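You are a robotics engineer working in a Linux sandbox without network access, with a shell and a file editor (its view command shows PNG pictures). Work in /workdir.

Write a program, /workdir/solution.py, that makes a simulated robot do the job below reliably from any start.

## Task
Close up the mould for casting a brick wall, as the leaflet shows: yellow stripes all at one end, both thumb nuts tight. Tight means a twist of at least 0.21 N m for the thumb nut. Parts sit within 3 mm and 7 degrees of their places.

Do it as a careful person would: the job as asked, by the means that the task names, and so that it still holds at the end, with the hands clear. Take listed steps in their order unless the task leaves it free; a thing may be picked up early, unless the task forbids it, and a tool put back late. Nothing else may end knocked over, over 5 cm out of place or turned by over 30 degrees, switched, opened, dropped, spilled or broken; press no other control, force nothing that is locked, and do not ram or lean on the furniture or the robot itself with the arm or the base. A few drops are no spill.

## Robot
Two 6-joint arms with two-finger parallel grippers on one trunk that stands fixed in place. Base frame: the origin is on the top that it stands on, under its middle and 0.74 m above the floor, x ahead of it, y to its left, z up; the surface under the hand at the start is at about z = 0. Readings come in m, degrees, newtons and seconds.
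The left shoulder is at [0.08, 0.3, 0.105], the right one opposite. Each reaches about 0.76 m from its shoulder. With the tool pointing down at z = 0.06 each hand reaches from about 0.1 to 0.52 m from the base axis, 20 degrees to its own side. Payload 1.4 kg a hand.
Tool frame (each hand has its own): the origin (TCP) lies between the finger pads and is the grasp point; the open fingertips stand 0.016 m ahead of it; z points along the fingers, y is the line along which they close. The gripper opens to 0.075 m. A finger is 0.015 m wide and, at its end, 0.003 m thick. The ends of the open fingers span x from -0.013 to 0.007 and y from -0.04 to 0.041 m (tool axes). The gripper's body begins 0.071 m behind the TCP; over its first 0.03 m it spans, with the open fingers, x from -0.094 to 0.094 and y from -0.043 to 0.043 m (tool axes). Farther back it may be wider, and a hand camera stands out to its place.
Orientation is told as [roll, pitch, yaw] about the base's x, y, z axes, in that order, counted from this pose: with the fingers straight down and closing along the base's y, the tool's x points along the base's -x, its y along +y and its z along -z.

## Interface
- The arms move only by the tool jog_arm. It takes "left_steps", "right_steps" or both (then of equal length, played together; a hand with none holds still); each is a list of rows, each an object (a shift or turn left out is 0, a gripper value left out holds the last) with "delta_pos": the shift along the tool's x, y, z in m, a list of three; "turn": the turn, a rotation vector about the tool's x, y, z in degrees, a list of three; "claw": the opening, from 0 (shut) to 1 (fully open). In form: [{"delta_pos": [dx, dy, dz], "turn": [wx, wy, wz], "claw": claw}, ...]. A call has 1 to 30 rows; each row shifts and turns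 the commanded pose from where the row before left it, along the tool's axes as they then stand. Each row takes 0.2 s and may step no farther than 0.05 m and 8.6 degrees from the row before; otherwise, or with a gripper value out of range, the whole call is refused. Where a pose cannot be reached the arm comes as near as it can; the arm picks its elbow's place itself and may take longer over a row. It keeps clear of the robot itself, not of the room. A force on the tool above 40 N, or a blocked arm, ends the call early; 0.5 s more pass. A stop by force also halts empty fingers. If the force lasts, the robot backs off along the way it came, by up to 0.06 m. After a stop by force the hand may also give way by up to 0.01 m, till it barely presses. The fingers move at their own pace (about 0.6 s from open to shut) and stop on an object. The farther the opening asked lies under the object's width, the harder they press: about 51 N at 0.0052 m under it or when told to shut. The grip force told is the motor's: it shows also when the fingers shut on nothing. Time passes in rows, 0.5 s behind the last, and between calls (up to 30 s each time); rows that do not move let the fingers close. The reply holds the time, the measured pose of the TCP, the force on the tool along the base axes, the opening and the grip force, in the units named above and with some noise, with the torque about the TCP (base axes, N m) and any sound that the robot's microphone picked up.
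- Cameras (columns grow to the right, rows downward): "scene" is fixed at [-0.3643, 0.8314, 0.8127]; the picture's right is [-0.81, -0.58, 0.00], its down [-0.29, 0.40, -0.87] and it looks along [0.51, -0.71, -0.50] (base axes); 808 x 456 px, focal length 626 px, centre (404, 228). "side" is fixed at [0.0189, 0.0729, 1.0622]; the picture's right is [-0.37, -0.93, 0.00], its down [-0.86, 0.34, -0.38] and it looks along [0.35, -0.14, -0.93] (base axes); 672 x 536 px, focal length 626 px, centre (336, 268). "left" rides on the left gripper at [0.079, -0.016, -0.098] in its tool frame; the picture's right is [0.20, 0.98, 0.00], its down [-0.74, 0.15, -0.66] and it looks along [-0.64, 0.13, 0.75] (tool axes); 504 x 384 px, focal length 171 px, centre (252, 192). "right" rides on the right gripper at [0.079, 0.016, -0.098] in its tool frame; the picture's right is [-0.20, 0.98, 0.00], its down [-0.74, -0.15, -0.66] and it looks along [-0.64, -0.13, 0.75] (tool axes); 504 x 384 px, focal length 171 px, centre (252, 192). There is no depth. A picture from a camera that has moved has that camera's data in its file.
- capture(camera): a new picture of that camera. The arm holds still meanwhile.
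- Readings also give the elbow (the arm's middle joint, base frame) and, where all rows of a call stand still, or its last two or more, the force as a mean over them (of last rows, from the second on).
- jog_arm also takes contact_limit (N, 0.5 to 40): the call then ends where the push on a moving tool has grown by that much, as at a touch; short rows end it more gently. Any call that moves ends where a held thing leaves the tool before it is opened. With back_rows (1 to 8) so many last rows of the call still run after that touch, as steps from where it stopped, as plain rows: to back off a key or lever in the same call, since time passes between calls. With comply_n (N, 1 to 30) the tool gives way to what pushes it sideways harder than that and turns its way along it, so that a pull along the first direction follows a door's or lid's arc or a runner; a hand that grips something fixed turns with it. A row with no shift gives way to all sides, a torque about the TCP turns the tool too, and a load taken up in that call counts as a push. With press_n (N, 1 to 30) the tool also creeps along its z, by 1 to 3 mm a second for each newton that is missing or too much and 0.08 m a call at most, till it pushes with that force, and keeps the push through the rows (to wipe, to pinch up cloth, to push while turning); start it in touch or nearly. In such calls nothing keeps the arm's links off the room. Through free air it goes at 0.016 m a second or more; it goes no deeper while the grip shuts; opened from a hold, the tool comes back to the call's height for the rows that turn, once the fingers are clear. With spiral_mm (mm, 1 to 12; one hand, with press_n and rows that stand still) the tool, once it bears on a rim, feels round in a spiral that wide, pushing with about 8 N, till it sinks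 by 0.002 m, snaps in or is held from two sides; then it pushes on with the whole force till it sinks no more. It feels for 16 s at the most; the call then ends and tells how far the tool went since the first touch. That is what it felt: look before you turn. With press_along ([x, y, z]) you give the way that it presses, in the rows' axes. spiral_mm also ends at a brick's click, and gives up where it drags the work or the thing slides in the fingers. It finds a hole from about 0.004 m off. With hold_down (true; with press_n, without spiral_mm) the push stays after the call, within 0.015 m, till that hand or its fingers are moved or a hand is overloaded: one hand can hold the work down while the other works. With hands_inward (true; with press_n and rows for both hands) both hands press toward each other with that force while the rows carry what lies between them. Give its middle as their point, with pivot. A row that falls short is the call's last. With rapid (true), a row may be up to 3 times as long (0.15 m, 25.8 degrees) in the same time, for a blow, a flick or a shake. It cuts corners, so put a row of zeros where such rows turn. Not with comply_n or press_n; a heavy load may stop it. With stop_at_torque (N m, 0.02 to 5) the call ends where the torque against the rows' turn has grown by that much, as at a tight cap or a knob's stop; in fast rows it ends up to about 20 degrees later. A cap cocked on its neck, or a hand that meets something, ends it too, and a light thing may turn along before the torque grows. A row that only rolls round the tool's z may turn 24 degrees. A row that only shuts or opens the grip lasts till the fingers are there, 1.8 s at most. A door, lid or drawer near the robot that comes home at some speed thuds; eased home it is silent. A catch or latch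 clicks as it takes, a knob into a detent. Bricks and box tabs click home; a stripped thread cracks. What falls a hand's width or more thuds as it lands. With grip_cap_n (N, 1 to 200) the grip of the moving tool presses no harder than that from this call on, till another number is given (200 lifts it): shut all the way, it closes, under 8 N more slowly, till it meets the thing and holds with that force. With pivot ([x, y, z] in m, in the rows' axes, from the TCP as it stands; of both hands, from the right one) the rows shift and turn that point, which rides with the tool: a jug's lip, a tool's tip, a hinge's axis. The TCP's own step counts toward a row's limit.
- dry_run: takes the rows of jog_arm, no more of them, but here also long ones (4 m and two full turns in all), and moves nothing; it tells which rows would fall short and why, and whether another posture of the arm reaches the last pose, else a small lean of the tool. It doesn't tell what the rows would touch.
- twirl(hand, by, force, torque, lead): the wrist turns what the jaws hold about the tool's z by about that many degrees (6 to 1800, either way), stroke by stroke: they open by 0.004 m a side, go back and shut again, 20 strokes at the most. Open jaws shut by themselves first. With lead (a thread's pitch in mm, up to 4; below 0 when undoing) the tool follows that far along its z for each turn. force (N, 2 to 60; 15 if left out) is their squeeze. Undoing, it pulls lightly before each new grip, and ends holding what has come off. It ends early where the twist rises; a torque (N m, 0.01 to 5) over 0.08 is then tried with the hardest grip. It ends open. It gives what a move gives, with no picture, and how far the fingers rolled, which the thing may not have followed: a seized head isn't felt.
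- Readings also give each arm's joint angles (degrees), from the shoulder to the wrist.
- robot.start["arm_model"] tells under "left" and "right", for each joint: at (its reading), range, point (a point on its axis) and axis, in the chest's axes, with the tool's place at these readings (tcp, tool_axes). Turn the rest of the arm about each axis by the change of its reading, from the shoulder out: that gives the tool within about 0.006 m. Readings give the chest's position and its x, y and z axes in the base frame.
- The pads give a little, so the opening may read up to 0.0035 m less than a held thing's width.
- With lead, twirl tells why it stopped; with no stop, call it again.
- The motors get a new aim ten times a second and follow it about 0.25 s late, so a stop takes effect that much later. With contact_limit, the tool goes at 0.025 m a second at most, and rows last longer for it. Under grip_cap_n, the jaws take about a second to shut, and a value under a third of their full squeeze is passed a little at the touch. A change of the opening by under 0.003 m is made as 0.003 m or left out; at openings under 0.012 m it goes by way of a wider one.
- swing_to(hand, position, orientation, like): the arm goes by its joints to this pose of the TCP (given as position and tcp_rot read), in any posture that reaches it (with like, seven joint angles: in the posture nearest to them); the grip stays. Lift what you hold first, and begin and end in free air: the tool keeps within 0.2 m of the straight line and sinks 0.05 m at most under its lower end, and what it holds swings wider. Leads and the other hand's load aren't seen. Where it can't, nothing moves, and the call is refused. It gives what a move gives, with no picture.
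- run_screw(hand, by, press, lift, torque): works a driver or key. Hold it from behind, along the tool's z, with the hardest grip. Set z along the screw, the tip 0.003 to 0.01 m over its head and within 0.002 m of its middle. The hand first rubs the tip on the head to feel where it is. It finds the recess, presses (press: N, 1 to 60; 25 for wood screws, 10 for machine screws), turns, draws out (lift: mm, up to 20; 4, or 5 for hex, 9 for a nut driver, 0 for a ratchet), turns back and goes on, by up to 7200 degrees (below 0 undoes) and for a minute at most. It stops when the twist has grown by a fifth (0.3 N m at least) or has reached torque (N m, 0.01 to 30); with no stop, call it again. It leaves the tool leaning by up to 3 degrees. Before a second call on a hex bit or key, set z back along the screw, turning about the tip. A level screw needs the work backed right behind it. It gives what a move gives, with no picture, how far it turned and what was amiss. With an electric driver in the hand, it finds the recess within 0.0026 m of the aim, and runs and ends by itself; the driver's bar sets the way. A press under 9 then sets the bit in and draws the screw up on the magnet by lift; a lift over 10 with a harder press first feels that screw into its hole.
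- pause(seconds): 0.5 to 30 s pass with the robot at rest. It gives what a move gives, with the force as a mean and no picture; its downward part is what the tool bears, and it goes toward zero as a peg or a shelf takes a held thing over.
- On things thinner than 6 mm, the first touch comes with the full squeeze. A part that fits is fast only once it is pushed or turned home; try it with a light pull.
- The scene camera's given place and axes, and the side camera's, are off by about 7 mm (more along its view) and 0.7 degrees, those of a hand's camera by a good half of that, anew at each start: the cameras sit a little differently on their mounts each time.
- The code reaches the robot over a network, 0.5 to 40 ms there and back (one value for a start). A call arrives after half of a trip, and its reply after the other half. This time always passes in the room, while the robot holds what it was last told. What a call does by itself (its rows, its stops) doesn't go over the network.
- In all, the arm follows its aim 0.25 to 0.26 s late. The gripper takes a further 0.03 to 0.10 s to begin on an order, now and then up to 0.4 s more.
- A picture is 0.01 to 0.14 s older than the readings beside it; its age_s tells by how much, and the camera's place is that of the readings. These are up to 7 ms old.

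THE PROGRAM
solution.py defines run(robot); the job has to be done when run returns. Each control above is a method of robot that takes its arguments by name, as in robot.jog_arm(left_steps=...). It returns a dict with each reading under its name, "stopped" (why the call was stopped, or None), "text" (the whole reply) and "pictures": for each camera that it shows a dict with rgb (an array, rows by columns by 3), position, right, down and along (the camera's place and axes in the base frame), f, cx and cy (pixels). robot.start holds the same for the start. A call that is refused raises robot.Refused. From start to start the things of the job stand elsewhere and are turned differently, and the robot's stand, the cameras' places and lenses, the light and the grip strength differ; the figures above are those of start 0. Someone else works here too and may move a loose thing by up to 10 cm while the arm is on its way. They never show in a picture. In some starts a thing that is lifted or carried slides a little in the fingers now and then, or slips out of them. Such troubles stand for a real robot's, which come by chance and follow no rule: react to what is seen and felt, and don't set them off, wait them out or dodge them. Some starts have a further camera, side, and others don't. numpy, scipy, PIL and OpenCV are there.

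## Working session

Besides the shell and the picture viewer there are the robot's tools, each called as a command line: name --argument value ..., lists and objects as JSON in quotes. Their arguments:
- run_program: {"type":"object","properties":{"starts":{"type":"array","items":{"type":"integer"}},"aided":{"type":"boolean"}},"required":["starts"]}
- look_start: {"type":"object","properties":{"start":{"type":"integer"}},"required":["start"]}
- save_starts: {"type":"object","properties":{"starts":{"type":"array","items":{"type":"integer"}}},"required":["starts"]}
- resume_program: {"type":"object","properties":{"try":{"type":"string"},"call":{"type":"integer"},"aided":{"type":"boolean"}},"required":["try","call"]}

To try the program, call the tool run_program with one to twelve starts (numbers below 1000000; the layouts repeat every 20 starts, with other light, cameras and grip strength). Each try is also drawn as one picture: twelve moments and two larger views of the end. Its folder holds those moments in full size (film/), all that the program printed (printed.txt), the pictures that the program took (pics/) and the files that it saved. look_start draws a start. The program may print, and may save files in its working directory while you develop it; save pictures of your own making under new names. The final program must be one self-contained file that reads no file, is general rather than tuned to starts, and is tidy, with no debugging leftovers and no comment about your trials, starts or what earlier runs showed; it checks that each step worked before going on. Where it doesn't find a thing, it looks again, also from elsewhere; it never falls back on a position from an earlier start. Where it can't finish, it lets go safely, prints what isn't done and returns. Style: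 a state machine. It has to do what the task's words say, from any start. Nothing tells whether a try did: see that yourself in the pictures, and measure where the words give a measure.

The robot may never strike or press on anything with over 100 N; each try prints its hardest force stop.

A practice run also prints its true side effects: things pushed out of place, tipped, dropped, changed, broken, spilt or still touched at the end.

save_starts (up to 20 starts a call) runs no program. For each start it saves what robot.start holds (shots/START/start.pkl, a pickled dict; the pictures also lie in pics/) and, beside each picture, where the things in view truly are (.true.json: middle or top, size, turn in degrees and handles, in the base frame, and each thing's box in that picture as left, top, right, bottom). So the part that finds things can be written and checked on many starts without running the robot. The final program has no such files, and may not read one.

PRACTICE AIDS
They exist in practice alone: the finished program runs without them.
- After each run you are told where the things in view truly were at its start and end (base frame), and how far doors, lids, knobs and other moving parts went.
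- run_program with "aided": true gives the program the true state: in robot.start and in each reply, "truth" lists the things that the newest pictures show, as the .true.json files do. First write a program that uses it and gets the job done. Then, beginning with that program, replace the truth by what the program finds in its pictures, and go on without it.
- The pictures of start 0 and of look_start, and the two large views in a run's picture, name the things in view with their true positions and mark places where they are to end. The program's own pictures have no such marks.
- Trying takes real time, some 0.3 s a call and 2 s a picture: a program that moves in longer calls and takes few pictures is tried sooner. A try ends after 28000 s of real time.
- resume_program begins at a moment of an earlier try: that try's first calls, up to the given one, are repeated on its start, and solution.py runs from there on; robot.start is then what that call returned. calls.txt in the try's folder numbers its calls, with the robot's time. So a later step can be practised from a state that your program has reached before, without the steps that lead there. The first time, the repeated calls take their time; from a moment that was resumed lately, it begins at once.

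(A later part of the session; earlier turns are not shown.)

View /workdir/runs/040_start249/film.png

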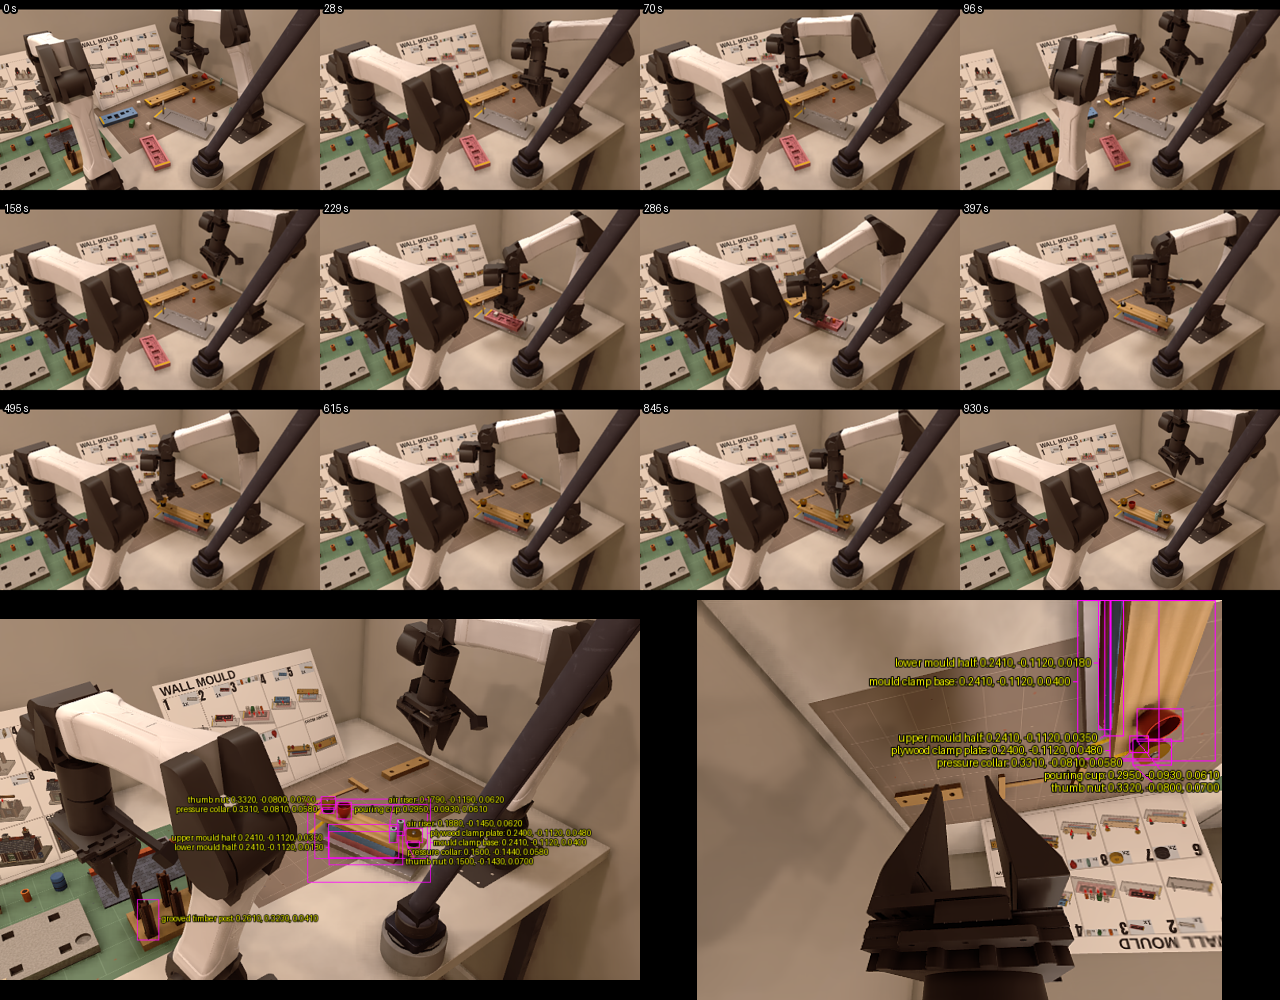

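```bash
cd /workdir && awk '{print $4, $5, $6, $7, $8}' runs/040_start249/calls.txt | sort | uniq -c | sort -rn | head; grep -v -E "s (jog_arm|capture|twirl|pause|dry_run)$" runs/040_start249/calls.txt | head; cat dev/seq.py; ls runs/040_start249/pics | wc -l; ls runs/040_start249/film
```

```text
    430 jog_arm    
    152 capture    
import sys,json,glob,os,re,numpy as np
sys.path.insert(0,'/workdir'); import importlib.util
d=glob.glob(f'/workdir/runs/{sys.argv[1]}*')[0]
sp=importlib.util.spec_from_file_location('s',d+'/solution.py'); s=importlib.util.module_from_spec(sp); sys.modules['s']=s; sp.loader.exec_module(s)
np.set_printoptions(suppress=True,precision=0,linewidth=200)
calls=[l.split() for l in open(d+'/calls.txt') if re.match(r'\s*\d',l)]
pics=sorted(glob.glob(d+'/pics/*.json'),key=lambda f:int(os.path.basename(f).split('_')[0]))
print(len(calls),sum(c[3]=='capture' for c in calls),len(pics),pics[-3:])
mount={}
caps=[c for c in calls if c[3]=='capture']; pics=[p for p in pics if not os.path.basename(p).startswith('000')]
P={c[0]:p for c,p in zip(caps,pics)}
def M(side):
    y=.016 if side=='right' else -.016; sg=1 if side=='right' else -1
    return s.camera_pose(dict(right=[-.2*sg,.98,0],down=[-.74,-.15*sg,-.66],along=[-.64,-.13*sg,.75],position=[.079,y,-.098]))
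last=0;line='';prev=None
for c in calls:
    t=float(c[1])
    if c[3]=='capture':
        p=P[c[0]]; side='left' if 'left' in p else 'right'; T=s.camera_pose(json.load(open(p)))@np.linalg.inv(M(side))
        if line: print(c[0],os.path.basename(p)[:-5],f'{t:.0f}s',line,s.joints_for(side,T)/s.DEG,T[:3,3]*1000); line=''
    else: line+=f' {t-last:.1f}'
    last=t
312
00_0s.png
01_28s.png
02_70s.png
03_96s.png
04_158s.png
05_229s.png
06_286s.png
07_397s.png
08_495s.png
09_615s.png
10_845s.png
11_930s.png
```

```bash
cd /workdir && cat src/i_moves.py
```

```text
from h_workplace import *


# ---------------------------------------------------------------------------
# The steps of the leaflet, and planning one pick and place.
# ---------------------------------------------------------------------------

THREAD, PITCH = 7 * MM, 1.25 * MM


@dataclass(eq=False)
class Seat:
    """Where a part belongs on another, and how deep it sinks after meeting what guides it."""
    step: int
    kind: Kind
    on: Kind
    place: np.ndarray
    depth: float
    part: Thing = None
    tries: int = 0

    @property
    def thread(self):
        """How much of that depth has to be screwed."""
        return THREAD if self.kind is NUT else 0.0

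    @property
    def plugged(self):
        """Whether its part is merely stuck into a hole, from where a knock can take it."""
        return self.on is not BASE and not self.kind.large


def leaflet_seats():
    rows = [(2, LOWER, BASE, (0, 0, 9), 3),
            (3, WINDOW, LOWER, (*WINDOWS[0], 5), 7), (3, VENT, LOWER, (*VENT_HOLE, 5), 7),
            (3, WINDOW, LOWER, (*WINDOWS[1], 5), 7), (3, DOOR, LOWER, (*DOORWAY, 5), 7),
            (4, UPPER, LOWER, (0, 0, 18), 12),
            (5, PLATE, BASE, (0, 0, 43), 37),
            *[(6, COLLAR, BASE, (x, 0, 53), 27) for x in STUDS],
            *[(7, NUT, BASE, (x, 0, 63), 17) for x in STUDS],
            *[(8, RISER, PLATE, (*at, 0.5), 9.5) for at in AIR_HOLES], (8, CUP, PLATE, (*GATE, 0.3), 9.7)]
    return [Seat(step, kind, on, shift(*np.array(at) * MM), depth * MM) for step, kind, on, at, depth in rows]


@dataclass
class Move:
    """Which arm takes which part in which grasp, and where it puts it."""
    cost: float
    arm: Arm
    part: Thing
    grasp: Grasp
    taking: np.ndarray
    leaving: np.ndarray
    spot: np.ndarray = None
    gap: float = TAKING_GAP
    failures: int = 0


def nearest_alike(kind, pose, wanted):
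    """Of the poses in which the thing looks as it does in this one, the one least turned from the wanted one."""
    if kind.two_ended and pose[:3, 2] @ wanted[:3, 2] < 0:
        pose = end_over_end(kind, pose)
    relative = inverse(pose) @ wanted
    yaw = np.arctan2(relative[1, 0] - relative[0, 1], relative[0, 0] + relative[1, 1])
    return pose @ turn(2, yaw - wrap(yaw, kind.period) if kind.period else yaw)


def hover_height(seat, pose):
    return max(seat.depth + (0.016 if seat.kind.large else 0.011), WAY_HEIGHT - pose[2, 3])


class Planner:
    """Plans how to bring one part to a pose: in one grasp, or by way of free spots on the table.

    With some whim it prefers other grasps than last time.
    """

    def __init__(self, place, part, whim=0.0):
        self.place, self.part, self.grasps = place, part, grasps_of(part.kind, tilt_of(part.pose))
        turns = np.array([grasp.pose[:3, :3] for grasp in self.grasps])
        self.apart = np.arccos(np.clip((np.einsum("aij,bij->ab", turns, turns) - 1) / 2, -1, 1))
        self.obstacles = {arm: place.obstacles(arm, [part], place.rest_joints(place.other(arm)))
                          for arm in place.arms_for(part.middle)}
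        for grasp in self.grasps:
            grasp.cost += whim * place.random.random()

    def stances(self, pose, gap=TAKING_GAP, **more):
        return {arm: best_stances(arm, self.grasps, Thing(self.part.kind, pose), obstacles, gap, **more)
                for arm, obstacles in self.obstacles.items()}

    def link(self, taking, leaving, slack=0.0):
        """The best move between two sets of stances. With slack the part may be let go that much tilted."""
        extra = np.where(self.apart < slack, 40 * self.apart ** 2, np.inf)
        np.fill_diagonal(extra, 0)
        moves = []
        for arm in self.obstacles:
            costs = (taking[arm][0] + [grasp.cost for grasp in self.grasps])[:, None] + leaving[arm][0] + extra
            held, left = np.unravel_index(costs.argmin(), costs.shape)
            moves.append(Move(costs[held, left] + 0.3 * (arm is self.place.left), arm, self.part, self.grasps[held],
                              taking[arm][1][held], leaving[arm][1][left]))
        return min(moves, key=lambda move: move.cost)

    def free_poses(self, count):
        """Poses for the part to rest in on the table, the roomiest and handiest first."""
        kind, random = self.part.kind, self.place.random
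        ways = np.array([way for way in ways_to_lie(kind) if way[2, 2] > min(self.part.pose[2, 2], 0.9) - 0.5])
        spots = random.uniform(*WORK_SPAN + [[0.05], [-0.05]], (3000, 2))
        poses = flat(*spots.T, random.uniform(-np.pi, np.pi, len(spots))) @ random.choice(ways, len(spots))
        balls, obstacles = part_beads(kind), self.obstacles[self.place.right]
        room = in_batches(lambda some: clearance(moved_beads(some, balls), obstacles, 0.04, -1), poses)
        reach = np.array([norm(poses[:, :3, 3] - arm.shoulder) for arm in self.place.arms])
        unhandy = np.maximum(np.abs(reach - 0.32) - 0.08, 0)
        unhandy = unhandy.sum(0) if norm(self.part.middle - self.place.right.shoulder) > 0.45 else unhandy[1]
        order = np.argsort(unhandy - 2 * room + 0.05 * random.random(len(room)))
        return poses[order[room[order] > 0.012][:count]]

    def plan(self, end, rise):
        """The move to make first, with the cost of the whole plan."""
        choices = []
        for extra, gap, shallow in ((0, TAKING_GAP, False), (2, LEAVING_GAP, False), (4, LEAVING_GAP, True)):
            taking = self.stances(self.part.pose, gap, shallow=shallow)
            choices.append((extra + min(costs.min() for costs, _ in taking.values()), gap, taking))
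            if choices[-1][0] < 5:
                break
        least, gap, taking = min(choices, key=lambda choice: choice[0])
        kind, leaving = self.part.kind, self.stances(end, LEAVING_GAP, rise=rise)
        for costs, tools in leaving.values():
            costs += 6 * (tilt_of(tools) < 140 * DEG) * (not kind.top_heavy)
        best, stages = self.link(taking, leaving), [(leaving, 0.0, 0.0)]
        for tried, pose in enumerate(self.free_poses(80 if np.isfinite(least) else 0)):
            if best.cost < 7 + 0.3 * tried + 0.02 * tried ** 2:
                break
            there = self.stances(pose)
            slack = 31 * DEG if pose[2, 2] < 0.9 else 16 * DEG * (kind.topples and not kind.top_heavy)
            onward = 3 + min(self.link(there, *stage).cost + rest for *stage, rest in stages)
            stages.append((there, slack, onward))
            first = self.link(taking, there, slack)
            first.cost += onward
            first.spot = first.leaving @ inverse(first.grasp.pose)
            first.spot[2, 3] -= Thing(kind, first.spot).foot[2]
            best = min(best, first, key=lambda move: move.cost)
        best.gap = gap
        return best

    def lay_aside(self, move):
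        """Change the move so that it ends on a free spot on the table."""
        for pose in self.free_poses(80):
            there = Thing(self.part.kind, pose)
            costs, tools = best_stances(move.arm, [move.grasp], there, self.obstacles[move.arm], TAKING_GAP)
            if costs[0] < 4:
                move.spot, move.leaving = pose, tools[0]
                return
        raise Trouble(f"there is no room to lay the {self.part.kind.name} aside")


NUT_OPENING = 0.046


@dataclass
class Stroke:
    """How a hand turns a nut: its pose in the nut's frame at the start, and how far it can turn from there."""
    arm: Arm
    start: np.ndarray
    sweep: float


def longest_stroke(place, nut):
    """The stroke that turns a nut farthest with an upright hand, or None."""
    gap, best, stroke = 5 * DEG, 0, None
    turns = turn(2, -np.arange(0, 4 * np.pi, gap))
    for arm in place.arms_for(nut.middle):
        obstacles = place.obstacles(arm, [nut], place.rest_joints(place.other(arm)))
        for grasp in (grasp for grasp in grasps_of(NUT) if grasp.cost < 2):
            hands = turns @ grasp.pose
            stops = np.array([nut.pose @ hands, backed_off(nut.pose @ hands)])
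            able = stance_costs(arm, stops, NUT_OPENING, obstacles) < 2.5
            edges = np.flatnonzero(np.diff(np.r_[0, able, 0])).reshape(-1, 2)
            for first, after in edges:
                sweep = min((after - first - 1) * gap, 230 * DEG)
                if sweep / (1 + 3 * grasp.cost) > best:
                    best, stroke = sweep / (1 + 3 * grasp.cost), Stroke(arm, hands[first], sweep)
    return stroke
```

```bash
cd /workdir && cat src/j_job.py
```

```text
from i_moves import *


# ---------------------------------------------------------------------------
# The job as a state machine: each state does one thing and returns the next.
# ---------------------------------------------------------------------------

# How far a thing may have shifted and turned unseen.
JUST_GRIPPED = np.r_[2 * MM, 0.5 * MM, 0.01 * MM, 1e-4, 1e-4, 0.5 * DEG]
IN_HAND = np.r_[0.4 * MM, 0.3 * MM, 0.3 * MM, 0.2 * DEG, 0.3 * DEG, 0.2 * DEG]
SLID = np.r_[0.5 * MM, 0.3 * MM, 1.5 * MM, 0.2 * DEG, 0.5 * DEG, 0.2 * DEG]
SWUNG = np.r_[2 * MM, 0.4 * MM, 2 * MM, 0.3 * DEG, 2.5 * DEG, 0.3 * DEG]
NUDGED = np.r_[MM, MM, 1e-5, 1e-4, 1e-4, 0.35 * DEG]
ON_STUD = np.r_[0.3 * MM, 0.3 * MM, 0.5 * MM, 1e-4, 1e-4, 1e-4]

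SOFT_GRIP, FULL_GRIP = 18, 200
TIGHT, SNUG = 0.21, 0.3
MOST_TRIES = 22


def level_frame(tool):
    """An upright frame at the tool, with its y axis along the closing line of the fingers."""
    return flat(*tool[:2, 3], np.arctan2(-tool[0, 1], tool[1, 1]), tool[2, 3])


class Job:
    def __init__(self, robot):
        self.robot, self.place = robot, Workplace(robot)
        self.seats = leaflet_seats()
        self.seat, self.arm = self.seats[0], self.place.right
        self.move = self.stroke = self.turning = self.last_seen = None

    @property
    def stack(self):
        return self.place.of_kind(BASE) + [seat.part for seat in self.seats if seat.part]

    @property
    def loose(self):
        return [thing for thing in self.place.besides(*self.stack) if thing.kind in KINDS]

    @property
    def next_seats(self):
        """The empty seats of the leaflet's first unfinished step."""
        empty = [seat for seat in self.seats if not seat.part]
        return [seat for seat in empty if seat.step == empty[0].step]

    def seat_pose(self, seat, height=0.0):
        return self.place.of_kind(seat.on)[0].pose @ seat.place @ shift(z=height)

    def offset(self, thing, seat=None):
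        """Where a thing is in its seat's frame."""
        end = self.seat_pose(seat or self.seat)
        return step_of(inverse(end) @ nearest_alike(thing.kind, thing.pose, end))

    def fill(self, seat, part):
        """Count the part as placed if it sits in the seat."""
        offset = self.offset(part, seat)
        if norm(offset[:2]) < 2.5 * MM and -2.5 * MM < offset[2] < seat.thread + 2 * MM and norm(offset[3:]) < 5 * DEG:
            seat.part, part.askew = part, False
            part.pose = self.seat_pose(seat, offset[2] * (part.kind is NUT)) @ flat(*offset[:2], offset[5])

    def lose(self, thing):
        self.place.things, self.last_seen = self.place.besides(thing), thing.middle
        for seat in (seat for seat in self.seats if seat.part is thing):
            seat.part = None
        if thing.kind is NUT:
            self.turning = None

    def go(self, tool):
        joints = self.arm.joints_at(tool)
        if self.arm.room(joints) < 0 or not any(self.place.travel(self.arm, joints) for _ in range(2)):
            raise Trouble(f"the {self.arm.side} arm found no free way")

    def back_away(self):
        """Draw the hand back out of what is round it, as far as the arm reaches; with a load, straight up if it can."""
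        arm = self.arm
        goals = backed_off(arm.pose, np.array([[1], [0.7], [0.4]]) * BACK_OFF)
        if arm.held:
            raised = shift(z=np.array([[0.5], [1]]) * BACK_OFF) @ arm.pose
            if np.isfinite(stance_costs(arm, raised, arm.width, self.place.obstacles(arm))[0]):
                goals = raised[-1]
        goals = goals[arm.room(arm.joints_at(goals)) > 0]
        if len(goals):
            arm.slide(goals[0], 0.008)

    def see_stack(self, view, others):
        """Follow small shifts of what has been built so far."""
        firm = [thing for thing in self.stack if thing.kind is not NUT]
        nuts, before = [thing for thing in self.stack if thing.kind is NUT], firm[0].pose
        found, expected = fit([view], firm, others + nuts, before, NUDGED)
        for nut in nuts:
            nut.pose = firm[0].pose @ inverse(before) @ nut.pose
        if expected > 60 and found < 0.5:
            self.place.mould_lost = True
            note(view, "lost", firm, f"{found:.2f}", expected, truth(self, firm[0]))  # dbg
            raise Trouble("the mould is not where it was")
        self.seen = found  # dbg

    def check_round(self, views):
        """Take a closer look at each part that could have moved and that the pictures do not show in its place."""
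        place = self.place
        plugged = [seat.part for seat in self.seats if seat.part and seat.plugged]
        for thing in place.review(views, self.loose + plugged):
            self.lose(thing)
            if place.confirm(thing):
                place.things.append(thing)

    def note_seated(self):
        for seat in self.next_seats:
            for part in self.loose:
                if part.kind is seat.kind and not seat.part and self.place.of_kind(BASE):
                    self.fill(seat, part)

    # Deciding what to do.

    def choose(self):
        """Go on with the first thing on the leaflet that is not done."""
        place = self.place
        self.note_seated()
        if self.turning is None and all(seat.part for seat in self.seats if seat.kind is NUT):
            one, other = (seat for seat in self.seats if seat.kind is NUT)
            self.turning = [(one, self.run_down), (other, self.run_down),
                            (other, self.snug), (one, self.snug), (other, self.tighten)]
        self.seat = self.turning[0][0] if self.turning else [*self.next_seats, self.seat][0]
        self.seat.tries += 1
        if self.seat.tries > MOST_TRIES:
            return self.park
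        if not place.things:
            return self.calibrate
        wanted = {seat.kind for seat in self.next_seats}
        if BASE in place.missing() or place.missing() and self.last_seen is not None:
            return self.search
        if self.turning:
            return self.reach_nut
        if not wanted:
            return self.inspect
        return self.plan if wanted & {part.kind for part in self.loose} else self.search

    def plan(self):
        """Decide on the next part, and on how to bring it. One that has fallen on the mould comes first."""
        place = self.place
        parts = sorted(self.loose, key=lambda part: norm(part.middle - place.right.shoulder))
        pairs = [(seat, part) for seat in self.next_seats for part in parts if part.kind is seat.kind]
        fallen = [(seat, part) for seat, part in pairs if floor_under(self.stack, part.middle) > 0]
        pairs = sorted(fallen, key=lambda pair: norm(self.offset(*pair[::-1])[:2])) or pairs
        for seat, part in pairs:
            end = self.seat_pose(seat)
            self.move = Planner(place, part, 0.5 * max(seat.tries - 4, 0)).plan(end, hover_height(seat, end))
            print("==", seat.kind.name, self.move.arm.side, round(self.move.cost, 1), "lean", round(180 - tilt_of(self.move.grasp.pose) / DEG), "" if self.move.spot is None else "relay")  # dbg
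            if np.isfinite(self.move.cost):
                self.seat, self.arm = seat, self.move.arm
                return self.approach
        self.lose(part)
        raise Trouble(f"no hand can bring the {part.kind.name}")

    # Finding out where things are.

    def calibrate(self):
        place = self.place
        if place.right.mat_colour is None:
            place.find_mat()
        for arm, count in ((place.right, 16), (place.left, 11)):
            if not arm.calibrated:
                self.arm = arm
                place.calibrate(arm, count)
            if not place.right.calibrated:
                raise Trouble("the grid on the mat could not be made out")
        self.arm = place.right
        return self.identify

    def identify(self):
        place = self.place
        views, place.views = [view for view in place.views if view.arm.calibrated], []
        place.things += find_leaflet(views)
        for kind in SEARCH_ORDER:
            place.identify(kind, views)
        place.things += [Thing(RESTS, shift(z=-PLATE.rest) @ plate.pose) for plate in place.of_kind(PLATE)]
        print("missing", [kind.name for kind in place.missing()])  # dbg
        return self.search if place.missing() else self.choose

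    def search(self):
        """Look for what is missing: in its seat, round where it was last seen, then all over the table."""
        place, spot, ruled_out = self.place, self.last_seen, []
        rounds = [(arm, 10, WORK_SPAN) for arm in place.arms_for(place.right.shoulder)]
        if spot is not None:
            arm = place.arms_for(spot)[0]
            rounds[:0] = [(arm, count, span_round(spot, reach)) for count, reach in ((5, 0.12), (7, 0.24))]
            for seat in (seat for seat in self.next_seats if seat.kind in place.missing() and place.of_kind(BASE)):
                guess = Thing(seat.kind, self.seat_pose(seat, seat.thread))
                if norm((guess.middle - spot)[:2]) < 0.02 and place.confirm(guess):
                    place.things.append(guess)
        for arm, count, span in rounds:
            if place.missing():
                views = place.survey(arm, count, span)
                self.check_round(views)
                for kind in sorted(place.missing(), key=lambda kind: kind is not self.seat.kind):
                    place.recover(kind, views, span, ruled_out)
                print("  searched", span.ravel() * 1000, [kind.name for kind in place.missing()])  # dbg
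        self.last_seen = None
        if {BASE, self.seat.kind} & set(place.missing()):
            raise Trouble(f"the {place.missing()[0].name} was not found")
        return self.choose

    def find_mould(self):
        """Find the mould again by its uppermost large part, and move all that sits on it along."""
        place, stack = self.place, self.stack
        top = [thing for thing in stack if thing.kind.large][-1]
        others, span = place.besides(*stack), span_round(top.middle, 0.2)
        views = place.survey(self.arm, 8, span)
        trials = []
        for pose in [top.pose] + [lead.pose for lead, _ in find(views, top.kind, others, 3, span, top.pose[2, 3])]:
            group = [Thing(thing.kind, pose @ inverse(top.pose) @ thing.pose) for thing in stack]
            trials.append((fit(nearest_views(views, pose[:3, 3], others, 5), group, others, pose, ON_TABLE)[0], group))
        found, group = max(trials, key=lambda trial: trial[0])
        print("  mould", [round(trial[0], 2) for trial in trials], truth(self, group[0]))  # dbg
        if found < 0.55:
            raise Trouble("the mould was not found")
        for thing, moved in zip(stack, group):
            thing.pose = moved.pose
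        place.mould_lost = False
        return self.lay_aside if self.arm.held else self.choose

    # Taking a part.

    def approach(self):
        """Bring the open hand over the part, and see that it and its neighbours are still there."""
        place, move, arm, part = self.place, self.move, self.arm, self.move.part
        place.rest(place.other(arm))
        arm.set_fingers(move.grasp.opening(move.gap))
        self.go(backed_off(move.taking))
        view, before, first_try = place.look(arm), part.pose, self.seat.tries < 3
        found, _ = slide_to_edges([view], part, place.besides(part))
        note(view, "approach", [part], f"{found:.2f} {merit(evidence([view], part, place.besides(part)))[0]:.2f}", (part.pose - before)[:3, 3] * 1000, truth(self, part))  # dbg
        near = [thing for thing in self.loose if norm(thing.middle - part.middle) < 0.12 + thing.kind.radius]
        gone = place.review([view], [thing for thing in near if thing is not part and first_try])
        if found < (0.7 if part.kind.large else 0.45) * (1 if first_try else 0.75):
            gone.append(part)
        for thing in gone:
            self.lose(thing)
        if gone:
            raise Trouble(f"the {gone[-1].kind.name} is not where it was")
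        move.taking = part.pose @ inverse(before) @ move.taking
        return self.grip

    def grip(self):
        move, arm, part = self.move, self.arm, self.move.part
        miss = np.inf
        for _ in range(3):
            touched = arm.slide(move.taking, 0.006, contact_limit=12)
            before, miss = miss, norm((arm.pose - move.taking)[:3, 3])
            if miss < 2.5 * MM or touched and before - miss < 3 * MM:
                break
        print("  at grasp", step_of(inverse(move.taking) @ arm.pose) * MD, arm.force)  # dbg
        if miss < 4.5 * MM:
            arm.set_fingers(0, grip_cap_n=SOFT_GRIP if part.kind.soft else FULL_GRIP)
        if miss >= 4.5 * MM or not -4.5 * MM < arm.width - move.grasp.width < 2 * MM:
            self.lose(part)
            arm.set_fingers(move.grasp.opening(move.gap))
            raise Trouble(f"the fingers missed the {part.kind.name}")
        return self.lift

    def lift(self):
        """See how the part sits between the pads, which have centred it and turned it square; then raise it."""
        place, grasp, arm, part = self.place, self.move.grasp, self.arm, self.move.part
        view = place.look(arm)
        before = part.middle  # dbg
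        planned = nearest_alike(part.kind, part.pose, arm.pose @ inverse(grasp.pose)) @ grasp.pose
        slip = motion(step_of(inverse(arm.pose) @ planned) * [1, 0, 1, 0, 1, 0])
        squash = np.diag([1, min((arm.width + 0.3 * MM) / grasp.width, 1) if part.kind.soft else 1, 1, 1])
        load = Thing(part.kind, arm.pose @ slip @ inverse(grasp.pose) @ squash)
        place.things.remove(part)
        fit([view], [load], place.things, level_frame(arm.pose), SWUNG if part.askew else JUST_GRIPPED)
        gripped = inverse(arm.pose) @ load.pose @ inverse(squash)
        arm.held = Hold(part.kind, gripped, gripped, squash, arm.width)
        note(view, "grip", [load], f"w{arm.width * 1000:.1f}", (load.middle - before) * 1000, arm.held.pose[:3, 3] * 1000)  # dbg
        self.back_away()
        return self.carry if self.move.spot is None else self.put_down

    # Bringing it to its seat.

    def aim_for(self, height):
        """The tool's pose that holds the load upright at a height over its seat."""
        held, pose = self.arm.held, self.seat_pose(self.seat, height)
        return nearest_alike(held.kind, pose, self.move.leaving @ held.pose) @ inverse(held.pose)

    @property
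    def is_home(self):
        return self.offset(self.arm.load)[2] < self.seat.thread + 2 * MM

    def see_load(self, view):
        """See how the load sits in the hand; it may have slid down between the pads, and a long one may have swung."""
        arm, held, others = self.arm, self.arm.held, self.place.things
        start, frame, large = arm.pose @ held.gripped, level_frame(arm.pose), held.kind.large
        load = Thing(held.kind, start @ held.squash)
        found, expected = fit([view], [load], others, arm.pose, IN_HAND)
        needed = max(0.7, found + 0.18)
        for drop, pitch in itertools.product((3, 5.5, 8), (-8, -4, 0, 4, 8) if large else (0,)):
            if needed < 0.97:
                change = frame @ shift(z=-drop * MM) @ turn(1, pitch * DEG) @ inverse(frame)
                trial = Thing(held.kind, change @ start @ held.squash)
                share, shown = fit([view], [trial], others, frame, SWUNG if large else SLID, (4,) * large + FIT_SCALES)
                share *= np.sqrt(min(shown / (expected + 1e-6), 1))
                if share > needed:
                    print("  slid", round(found, 2), round(share, 2), (trial.middle - load.middle) * 1000)  # dbg
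                    load, needed = trial, share
                    found = share  # dbg
                    held.gripped = inverse(arm.pose) @ load.pose @ inverse(held.squash)
        held.pose = inverse(arm.pose) @ load.pose @ inverse(held.squash)
        self.found = found  # dbg

    def sight(self):
        """Look at the load over its seat."""
        view = self.place.look(self.arm)
        arm, before = self.arm, self.stack[0].pose  # dbg
        self.see_load(view)
        self.see_stack(view, [self.arm.load])
        seen, found = self.seen, self.found  # dbg
        change = step_of(arm.held.pose @ inverse(arm.held.gripped))  # dbg
        note(view, "sight", [arm.load, *self.stack], f"{seen:.2f} {found:.2f}", (self.stack[0].pose - before)[:2, 3] * 1000, change * MD, self.offset(arm.load) * MD, truth(self, arm.load))  # dbg

    def carry(self):
        self.go(self.aim_for(hover_height(self.seat, self.seat_pose(self.seat))))
        return self.align

    def align(self):
        arm, seat = self.arm, self.seat
        self.sight()
        for _ in range(2):
            arm.slide(self.aim_for(seat.depth + 3 * MM), 0.004)
            self.sight()
            offset = self.offset(arm.load)
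            if norm(offset[:2]) + abs(offset[5]) * seat.kind.size[0] / 2 < 0.7 * MM:
                break
        return self.engage

    def feel_round(self, width):
        """Press the load down lightly in a spiral; true if it was felt to sink."""
        arm = self.arm
        ending = arm.play([arm.aim] * 3, press_n=5, spiral_mm=width, press_along=(-arm.pose[2, :3]).tolist())
        print("  spiral", self.offset(arm.load) * MD, arm.force)  # dbg
        return "sank" in (ending or "")

    def engage(self):
        """Lower the load into the mouth of its guide, feeling for it if it bears on the rim."""
        arm, mouth = self.arm, self.seat.depth - 1.5 * MM
        arm.slide(self.aim_for(self.seat.depth - 4 * MM), 0.002, pressing=True)
        print("  first", self.offset(arm.load) * MD, arm.force)  # dbg
        before = self.offset(arm.load)[2]
        if before > mouth:
            sank = self.feel_round(4)
            if self.offset(arm.load)[2] > max(mouth, before - 3 * MM, 9 * MM * sank):
                self.sight()  # dbg
                raise Trouble(f"the {self.seat.kind.name} did not go in")
        return self.sink

    def sink(self):
        """Lower the load down its guide, feeling round once if it catches on the way."""
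        arm, seat, felt = self.arm, self.seat, False
        for _ in range(10):
            before = self.offset(arm.load)[2]
            if before < seat.thread + 0.5 * MM:
                break
            arm.slide(self.aim_for(max(before - 6 * MM, seat.thread - 1.5 * MM)), 0.002, pressing=True)
            print("  down", self.offset(arm.load) * MD, arm.force)  # dbg
            if before - self.offset(arm.load)[2] < 1.5 * MM:
                if felt or self.is_home:
                    break
                felt = True
                self.feel_round(2)
        self.sight()  # dbg
        if self.offset(arm.load)[2] > seat.thread + 5 * MM:
            raise Trouble(f"the {seat.kind.name} has jammed")
        return self.release

    def let_go(self, pose):
        arm, part = self.arm, self.move.part
        arm.slide(arm.pose)
        arm.held, part.pose, part.askew = None, pose, False
        self.place.things.append(part)
        arm.set_fingers(self.move.grasp.opening(LEAVING_GAP))
        self.back_away()

    def release(self):
        """Let go and see that the part sits in its place."""
        arm, part, seat = self.arm, self.move.part, self.seat
        went_home = self.is_home
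        self.let_go(nearest_alike(seat.kind, self.seat_pose(seat, seat.thread), arm.load.pose))
        self.lose(part)
        view = self.place.look(arm)
        self.see_stack(view, [part])
        part.pose = nearest_alike(seat.kind, self.seat_pose(seat, seat.thread), part.pose)
        found, _ = fit([view], [part], self.stack, part.pose, NUDGED)
        note(view, "released", [part, *self.stack], f"{found:.2f}", self.offset(part) * MD, truth(self, part))  # dbg
        if went_home and found > 0.4:
            self.fill(seat, part)
        if not seat.part:
            raise Trouble(f"the {seat.kind.name} may not sit in its place")
        self.place.things.append(part)
        self.last_seen = None
        return self.choose

    def lay_aside(self):
        Planner(self.place, self.move.part).lay_aside(self.move)
        return self.put_down

    def put_down(self):
        """Set the load down on the table, to take it afresh."""
        arm, move = self.arm, self.move
        rest = nearest_alike(move.part.kind, move.spot, move.leaving @ arm.held.pose)
        self.go(backed_off(rest @ inverse(arm.held.pose)))
        self.see_load(self.place.look(arm))
        arm.slide(shift(z=8 * MM) @ rest @ inverse(arm.held.pose), 0.004)
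        arm.slide(shift(z=-1.5 * MM) @ rest @ inverse(arm.held.pose), 0.003, contact_limit=10)
        self.let_go(shift(*(arm.load.pose - rest)[:2, 3]) @ rest)
        if tilt_of(rest) > 2 * DEG:
            self.lose(move.part)
        return self.choose

    def lower(self):
        """Lower the load onto whatever lies under it, and let go."""
        arm = self.arm
        arm.slide(shift(z=-arm.load.foot[2]) @ arm.pose, 0.005, contact_limit=10)
        self.let_go(arm.load.pose)
        self.lose(self.move.part)
        return self.choose

    # Turning the thumb nuts.

    def see_nut(self):
        """How far the nut is above its seat."""
        seat, nut = self.seat, self.seat.part
        view = self.place.look(self.arm)
        self.see_stack(view, [])
        seen = self.seen  # dbg
        trials = []
        for height in (self.offset(nut)[2], *spaced(0, THREAD, 2 * MM)):
            trial = Thing(NUT, self.seat_pose(seat, height))
            trials.append((fit([view], [trial], self.place.besides(nut), trial.pose, ON_STUD)[0], trial.pose))
            if trials[0][0] > 0.7:
                break
        found, nut.pose = max(trials, key=lambda trial: trial[0])
        note(view, "nut", [nut, *self.stack], f"{seen:.2f} {found:.2f}", self.offset(nut)[:3] * 1000, truth(self, nut))  # dbg
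        if found < 0.45:
            self.lose(nut)
            raise Trouble("the thumb nut is not on its stud")
        return self.offset(nut)[2]

    def hand_at_nut(self, angle):
        return self.seat.part.pose @ turn(2, -angle) @ self.stroke.start

    def reach_nut(self):
        place, nut = self.place, self.seat.part
        nut.pose = self.seat_pose(self.seat, self.offset(nut)[2])
        self.stroke = longest_stroke(place, nut)
        if not self.stroke:
            raise Trouble("no hand can turn the thumb nut")
        self.arm = arm = self.stroke.arm
        print("==", self.turning[0][1].__name__, arm.side, round(self.stroke.sweep / DEG), "lean", round(180 - tilt_of(self.stroke.start) / DEG))  # dbg
        place.rest(place.other(arm))
        arm.set_fingers(NUT_OPENING)
        self.go(backed_off(self.hand_at_nut(0)))
        self.see_nut()
        arm.slide(self.hand_at_nut(0), 0.008)
        return self.turning[0][1]

    def grip_nut(self):
        arm = self.arm
        arm.slide(self.hand_at_nut(0), 0.005)
        arm.set_fingers(0, grip_cap_n=FULL_GRIP)
        if not 0.025 < arm.width < 0.032:
            raise Trouble("the fingers missed the thumb nut")

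    def end_stroke(self, angle):
        """Open the fingers after a stroke of up to this angle, and return how far it went."""
        arm, nut = self.arm, self.seat.part
        turned = wrap(yaw_of(self.hand_at_nut(angle / 2)) - yaw_of(arm.pose)) + angle / 2
        print("  turn", round(angle / DEG), round(turned / DEG), (arm.pose - self.hand_at_nut(turned))[:3, 3] * 1000, arm.force)  # dbg
        arm.slide(arm.pose)
        arm.set_fingers(NUT_OPENING)
        nut.pose = shift(z=-PITCH * turned / (2 * np.pi)) @ nut.pose
        return turned

    def turn_nut(self, angle, pace):
        """One stroke and the way back. True if the nut's resistance ended it."""
        arm = self.arm
        self.grip_nut()
        angles = angle * eased(int(angle / pace) + 2)
        poses = shift(z=-PITCH * angles / (2 * np.pi)) @ self.hand_at_nut(angles)
        stopped = arm.play(arm.told_pose(poses), rapid=bool(pace > 8 * DEG), stop_at_torque=SNUG)
        turned = self.end_stroke(angle)
        arm.play(arm.told_pose(self.hand_at_nut(turned * (1 - eased(int(abs(turned) / (20 * DEG)) + 2)))), rapid=True)
        return bool(stopped)

    def run_down(self):
        """Screw the nut down to just over its collar, so that it does not tip the plate."""
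        for _ in range(int(3 * THREAD / PITCH * np.pi / self.stroke.sweep) + 3):
            height = self.see_nut()
            angle = min((height - 0.3 * MM) / PITCH * 2 * np.pi, self.stroke.sweep)
            if angle < 60 * DEG or self.turn_nut(angle, 14 * DEG) and height < 2 * MM:
                return self.leave_nut
        raise Trouble("the thumb nut does not go down")

    def snug(self):
        for _ in range(int(4 * np.pi / self.stroke.sweep) + 2):
            height = self.see_nut()
            if self.turn_nut(self.stroke.sweep, 5 * DEG) and height < 2.5 * MM:
                return self.tighten
        raise Trouble("the thumb nut does not come to bear")

    def tighten(self):
        """Wind the nut on in small steps, measuring the twist at rest, till it is well over what counts as tight."""
        arm, twist = self.arm, 0
        self.turning[0] = self.seat, self.snug
        self.see_nut()
        self.grip_nut()
        log = []  # dbg
        for angle in np.arange(2.5 * DEG, min(self.stroke.sweep, 75 * DEG), 2.5 * DEG):
            stopped = arm.play([arm.told_pose(self.hand_at_nut(angle))] * 2, pressing=True)
            twist = max(twist, arm.torque[2])
            log.append("%.2f" % arm.torque[2])  # dbg
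            if stopped or twist > 2.3 * TIGHT or norm((arm.pose - self.hand_at_nut(angle))[:2, 3]) > 5 * MM:
                break
        print("  prove", *log)  # dbg
        self.end_stroke(angle)
        if twist < 1.7 * TIGHT:
            raise Trouble("the thumb nut is not tight yet")
        return self.leave_nut

    def leave_nut(self):
        self.back_away()
        self.turning.pop(0)
        return self.choose

    # Ending, and going on after a trouble.

    def inspect(self):
        """Look the finished mould over; a part that has come out is fetched again."""
        self.check_round(self.place.close_views(self.place.of_kind(PLATE)[0], 3, 0.07))
        self.note_seated()
        return self.choose if self.next_seats else self.park

    def park(self):
        for arm in self.place.arms:
            self.place.rest(arm)
        return self.report

    def report(self):
        undone = [f"step {seat.step}, {seat.kind.name} not placed" for seat in self.seats if not seat.part]
        if self.turning != []:
            undone.append("thumb nuts not tight")
        print(f"Not done: {'; '.join(undone)}." if undone else "The mould is closed up and both thumb nuts are tight.")

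    def recover(self):
        """Get the hand clear. A load is tried once more, then laid down to be taken afresh."""
        arm, move = self.arm, self.move
        if not arm.held and arm.claw == 0:
            arm.set_fingers(arm.width + 0.014)
        self.back_away()
        if self.place.mould_lost and self.seat.tries < MOST_TRIES:
            return self.find_mould
        if not arm.held:
            return self.choose
        move.failures += 1
        if move.failures == 1 and move.spot is None:
            return self.carry
        return self.lay_aside if move.failures < 5 else self.lower

    def work(self, state):
        """Run the states. A refused call, or a fit or reach with no solution, is a trouble like any other."""
        while state:
            checkpoint(self, state)  # dbg
            try:
                state = state()
            except (Trouble, self.robot.Refused, ValueError) as trouble:
                print(f"Trouble: {trouble}.")
                if isinstance(trouble, Dropped):
                    self.lose(self.arm.load)
                    self.arm.held = None
                self.seat.tries += 1
                state = self.recover if self.seat.tries < MOST_TRIES + 8 else self.report


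def run(robot):
    job = Job(robot)
    job.work(job.calibrate)
```

```bash
cd /workdir && export OMP_NUM_THREADS=1 OPENBLAS_NUM_THREADS=1; python3 dev/seq.py 040_start249 | cut -c1-260 | tail -45
```

```text
347 387_right 578s  1.2 1.3 4.3 0.9 1.3 3.1 [  47.   11.  101.   65.   89. -113.] [328. -70.  87.]
354 395_right 590s  1.2 1.3 4.2 0.9 1.3 3.1 [  47.   12.  100.   65.   89. -113.] [329. -69.  88.]
361 402_right 602s  1.2 1.4 4.1 0.9 1.3 3.1 [  47.   12.  101.   65.   89. -113.] [328. -69.  87.]
368 409_right 612s  1.2 1.3 2.9 0.9 1.3 2.4 [  47.   12.  101.   64.   89. -113.] [330. -68.  86.]
372 414_right 618s  2.1 1.6 2.2 [  75.  -27.  123.   81.   89. -115.] [ 143. -135.  136.]
374 416_right 620s  2.1 [  76.  -28.  132.   72.   89. -114.] [ 139. -132.   96.]
381 423_right 632s  1.1 1.3 4.1 0.9 1.4 3.1 [  76.  -28.  133.   71.   89. -114.] [ 140. -131.   94.]
388 430_right 644s  1.1 1.5 4.1 1.0 1.3 3.1 [  76.  -27.  133.   71.   89. -114.] [ 140. -132.   93.]
395 438_right 656s  1.1 1.4 4.1 0.9 1.3 3.1 [  76.  -27.  133.   71.   89. -114.] [ 142. -132.   92.]
402 445_right 667s  1.1 1.3 4.1 1.0 1.3 3.1 [  75.  -27.  133.   71.   89. -114.] [ 143. -132.   91.]
409 452_right 679s  1.1 1.4 4.1 0.9 1.3 3.1 [  75.  -27.  133.   71.   89. -115.] [ 142. -132.   91.]
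416 460_right 691s  1.1 1.3 4.1 1.0 1.3 3.1 [  76.  -28.  133.   71.   89. -114.] [ 140. -132.   90.]
423 467_right 703s  1.1 1.3 4.1 1.0 1.3 3.1 [  76.  -27.  133.   71.   89. -114.] [ 141. -132.   90.]
430 474_right 715s  1.1 1.3 4.1 0.9 1.4 3.1 [  76.  -27.  133.   70.   89. -114.] [ 141. -131.   88.]
437 482_right 725s  1.1 1.3 3.0 0.9 1.3 2.3 [  76.  -27.  134.   70.   89. -113.] [ 141. -132.   88.]
441 486_right 730s  2.1 1.6 1.2 [  75.  -27.  124.   80.   89. -114.] [ 142. -132.  130.]
443 488_right 732s  2.1 [  75.  -27.  134.   71.   88. -115.] [ 140. -134.   87.]
451 496_right 752s  1.1 1.3 7.7 4.6 0.9 1.3 3.2 [  75.  -27.  134.   70.   88. -115.] [ 141. -130.   89.]
458 503_right 760s  1.1 1.4 2.4 0.9 1.3 1.2 [  75.  -27.  134.   70.   89. -115.] [ 141. -132.   87.]
470 516_right 774s  1.1 1.3 0.9 0.9 1.0 0.9 0.9 1.3 1.9 1.5 2.2 [  47.   11.   92.   74.   89. -113.] [330. -69. 128.]
472 518_right 776s  2.2 [  47.   11.  101.   65.   89. -112.] [327. -68.  87.]
479 525_right 784s  1.1 1.3 2.3 0.9 1.3 1.0 [  47.   11.  101.   65.   89. -113.] [326. -67.  86.]
507 554_right 814s  1.1 1.3 0.9 1.0 0.9 0.9 0.9 0.9 1.0 0.9 0.9 0.9 0.9 1.0 0.9 0.9 0.9 0.9 1.0 0.9 0.9 0.9 0.9 1.4 1.9 1.6 3.1 [  75.  -26.  124.   80.   89. -114.] [ 142. -132.  129.]
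509 556_right 816s  2.1 [  77.  -27.  134.   70.   89. -113.] [ 139. -131.   88.]
519 566_right 836s  1.0 1.3 1.0 0.9 1.3 1.9 2.0 5.0 5.7 [-29. -16. 133.  75.  83.  24.] [ 173. -319.   78.]
522 569_right 840s  2.6 1.3 [-30. -15. 141.  65.  83.  27.] [ 167. -315.   38.]
525 573_right 845s  2.1 3.0 [ 37.  -7. 120.  71.  75.  67.] [ 175. -111.  107.]
527 575_right 847s  1.5 [ 37.  -7. 121.  69.  75.  67.] [ 176. -110.   98.]
529 577_right 848s  1.1 [ 37.  -6. 121.  69.  75.  66.] [ 176. -111.   98.]
535 583_right 855s  1.7 1.5 1.0 1.3 1.9 [ 35.  -7. 115.  76.  75.  65.] [ 181. -114.  126.]
538 586_right 861s  2.1 3.5 [-22.  28.  82.  73.  95. -46.] [ 371. -473.   80.]
541 589_right 865s  2.7 1.3 [-21.  27.  92.  63.  96. -54.] [ 368. -474.   39.]
544 592_right 870s  2.1 3.4 [ 34. -15. 124.  70.  82.  74.] [ 184. -137.  104.]
546 594_right 872s  1.3 [ 34. -14. 125.  69.  81.  74.] [ 183. -135.   99.]
548 596_right 873s  1.2 [ 34. -14. 125.  69.  81.  74.] [ 184. -135.   99.]
555 603_right 881s  1.7 1.3 1.1 0.9 1.3 2.0 [ 33. -14. 118.  76.  81.  73.] [ 188. -137.  128.]
558 606_right 887s  2.1 3.8 [-18.  48.  48.  81.  90. -30.] [ 474. -454.   70.]
561 610_right 891s  2.7 1.3 [-18.  48.  59.  71.  90. -29.] [ 472. -456.   25.]
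564 613_right 898s  2.1 4.8 [ 28. -36. 159. -10.  60. -13.] [282. -96. 109.]
566 615_right 900s  1.4 [ 29. -34. 160. -13.  60. -13.] [283. -93. 102.]
568 617_right 901s  1.1 [ 29. -34. 160. -13.  60. -12.] [282. -92. 102.]
575 624_right 914s  1.8 1.3 5.6 1.0 1.3 1.9 [ 21. -47. 167. -14.  51. -12.] [ 270. -118.  117.]
577 626_right 917s  3.5 [ 34. -34. 134.  46.  62. -63.] [ 237. -127.  134.]
579 628_right 922s  4.5 [ 45.  -8. 114.  45.  93.  64.] [276. -42. 133.]
581 630_right 926s  4.3 [ 62.  11.  92.  71. 107. -29.] [262. -60. 136.]
```

```bash
cd /workdir && cat src/g_grasps.py | sed -n 1,200p; grep -n "top_heavy" src/*.py
```

```text
from f_finding import *


# ---------------------------------------------------------------------------
# Choosing how to hold a part, so that it can be both taken and put down.
# ---------------------------------------------------------------------------

TIP_CORNERS = np.array([[x, 0, FINGERTIP] for x in FINGER[0, 1:3]])
TIP_COUNT = int((FINGER_BEADS[:, 2] > -0.015).sum())
TIP_FLOOR = 1.5 * MM
TAKING_GAP, LEAVING_GAP, BACK_OFF = 7 * MM, 3.5 * MM, 0.042


@dataclass
class Grasp:
    """The tool's pose in the part's frame, and the part's width between the fingers."""
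    pose: np.ndarray
    width: float
    cost: float

    def opening(self, gap):
        return min(self.width + 2 * gap, FULL_OPENING)


def grasps_of(kind, tilt=0.0):
    """The grasps for a part that lies at this tilt, and for all its poses from there to upright."""
    large = kind.large
    covered = min(kind.size[2] - kind.grip, 0.014)
    azimuths = {np.pi: (0, np.pi / 2), 2 * np.pi: (0, np.pi)}.get(kind.period, (0,))
    leans = np.arange(-180, 181, 7.5) * DEG
    leans = leans[np.abs(leans) < (40 * DEG if large else tilt + 55 * DEG)]
    grasps = []
    for azimuth, lean, along in itertools.product(azimuths, leans, (0, -0.02, 0.02, -0.04, 0.04)[:5 if large else 1]):
        pose = flat(along, 0, azimuth, kind.grip + covered / 2) @ turn(1, lean) @ POINT_DOWN
        pose = pose @ shift(MM, 0, covered / 2 - FINGERTIP)
        pose[2, 3] += max(kind.grip - 3 * MM * (kind.grip > 0.01) - carry(pose, TIP_CORNERS)[:, 2].min(), 0)
        grasps.append(Grasp(pose, np.ptp(kind.corners @ pose[:3, 1]), (lean / 0.5) ** 2 + (along / 0.03) ** 2))
    if abs(np.cos(tilt)) < 0.2:
        for spin, side in itertools.product(np.arange(0, kind.period + 1e-3, 7.5 * DEG), (-np.pi / 2, np.pi / 2)):
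            by_the_ends = shift(*kind.middle) @ turn(2, spin) @ turn(0, side) @ POINT_DOWN
            grasps.append(Grasp(by_the_ends @ shift(MM, 0, 6 * MM - FINGERTIP), kind.size[2], 12.0))
    return grasps


def alike(kind, pose):
    """The poses in which the thing looks just as it does in this one."""
    poses = pose @ turn(2, np.arange(0, 2 * np.pi - 1e-6, kind.period or 10 * DEG))
    if kind.two_ended and pose[2, 2] < 0.7:
        poses = np.concatenate([poses, end_over_end(kind, poses)])
    return poses


def above_floor(tools, opening, floor):
    """The tool poses, raised where the open fingertips would come too near the floor."""
    low = carry(tools, TIP_CORNERS)[..., 2].min(-1) - np.abs(tools[..., 2, 1]) * (opening / 2 + FINGER[0, 3])
    return shift(z=np.maximum(floor + TIP_FLOOR - low, 0)) @ tools


def backed_off(tools, distance=BACK_OFF):
    return shift(*np.moveaxis(unit(UP - tools[..., :3, 2]) * distance, -1, 0)) @ tools


def stance_costs(arm, stops, opening, obstacles):
    """How awkward it is for the hand to pass through each column of tool poses; inf where it cannot."""
    joints = arm.joints_at(stops)
    room = arm.room(joints).min(0)
    costs = np.full(len(room), np.inf)
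    able = (room > 2.5 * DEG) & (np.abs(stops[0, :, 2, 1]) < 0.55) & (stops[0, :, 2, 2] < -0.3)
    if able.any():
        joints = joints[:, able]
        balls = arm.beads(joints, opening)
        tips = np.r_[:TIP_COUNT, len(FINGER_BEADS):len(FINGER_BEADS) + TIP_COUNT]
        at_tips = clearance(balls[..., tips, :] + [0, 0, 4 * MM, 0], obstacles, 6 * MM).min(0)
        elsewhere = arm_clearance(arm, joints, np.delete(balls, tips, -2), obstacles, 0.025).min(0)
        cost = (3 * (1 - at_tips / (6 * MM)) ** 2 + 4 * (1 - elsewhere / 0.025) ** 4
                + np.maximum(1 - room[able] / (15 * DEG), 0) ** 2 + 0.2 * (joints[0, :, 5] / 2) ** 2)
        costs[able] = np.where((at_tips > 1.5 * MM) & (elsewhere > 3 * MM), cost, np.inf)
    return costs


def best_stances(arm, grasps, thing, obstacles, gap, rise=None, shallow=False):
    """For each grasp the least cost of holding the thing where it is, and the tool's pose for that.

    With a rise the hand also has to come straight down from that height.
    If shallow, the fingertips reach only just below the thing's middle.
    """
    openings = np.round([grasp.opening(gap) for grasp in grasps], 4)
    tools = alike(thing.kind, thing.pose)[:, None] @ np.array([grasp.pose for grasp in grasps])
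    floor = thing.foot[2]
    tools = above_floor(tools, openings, floor + shallow * min(thing.middle[2] - floor - 2 * MM, 6 * MM))
    costs, slant = np.full(tools.shape[:2], np.inf), np.abs(tools[..., 2, 1])
    for opening in np.unique(openings):
        chosen = (slant < slant.min(0) + 0.08) & (openings == opening)
        stops = [backed_off(tools[chosen], distance) for distance in (0, BACK_OFF / 2, BACK_OFF)]
        if rise:
            stops += [shift(z=height) @ tools[chosen] for height in (rise / 2, rise)]
        costs[chosen] = in_batches(lambda some: stance_costs(arm, some.swapaxes(0, 1), opening, obstacles),
                                   np.stack(stops, 1), 60)
    costs += 10 * slant ** 2
    best = costs.argmin(0), np.arange(len(grasps))
    return costs[best], tools[best]
src/b_shapes.py:87:        self.top_heavy = bool(np.ptp(self.corners[self.corners[:, 2] == 0, 1]) < 0.4 * self.size[2])
src/i_moves.py:128:            costs += 6 * (tilt_of(tools) < 140 * DEG) * (not kind.top_heavy)
src/i_moves.py:134:            slack = 31 * DEG if pose[2, 2] < 0.9 else 16 * DEG * (kind.topples and not kind.top_heavy)
```

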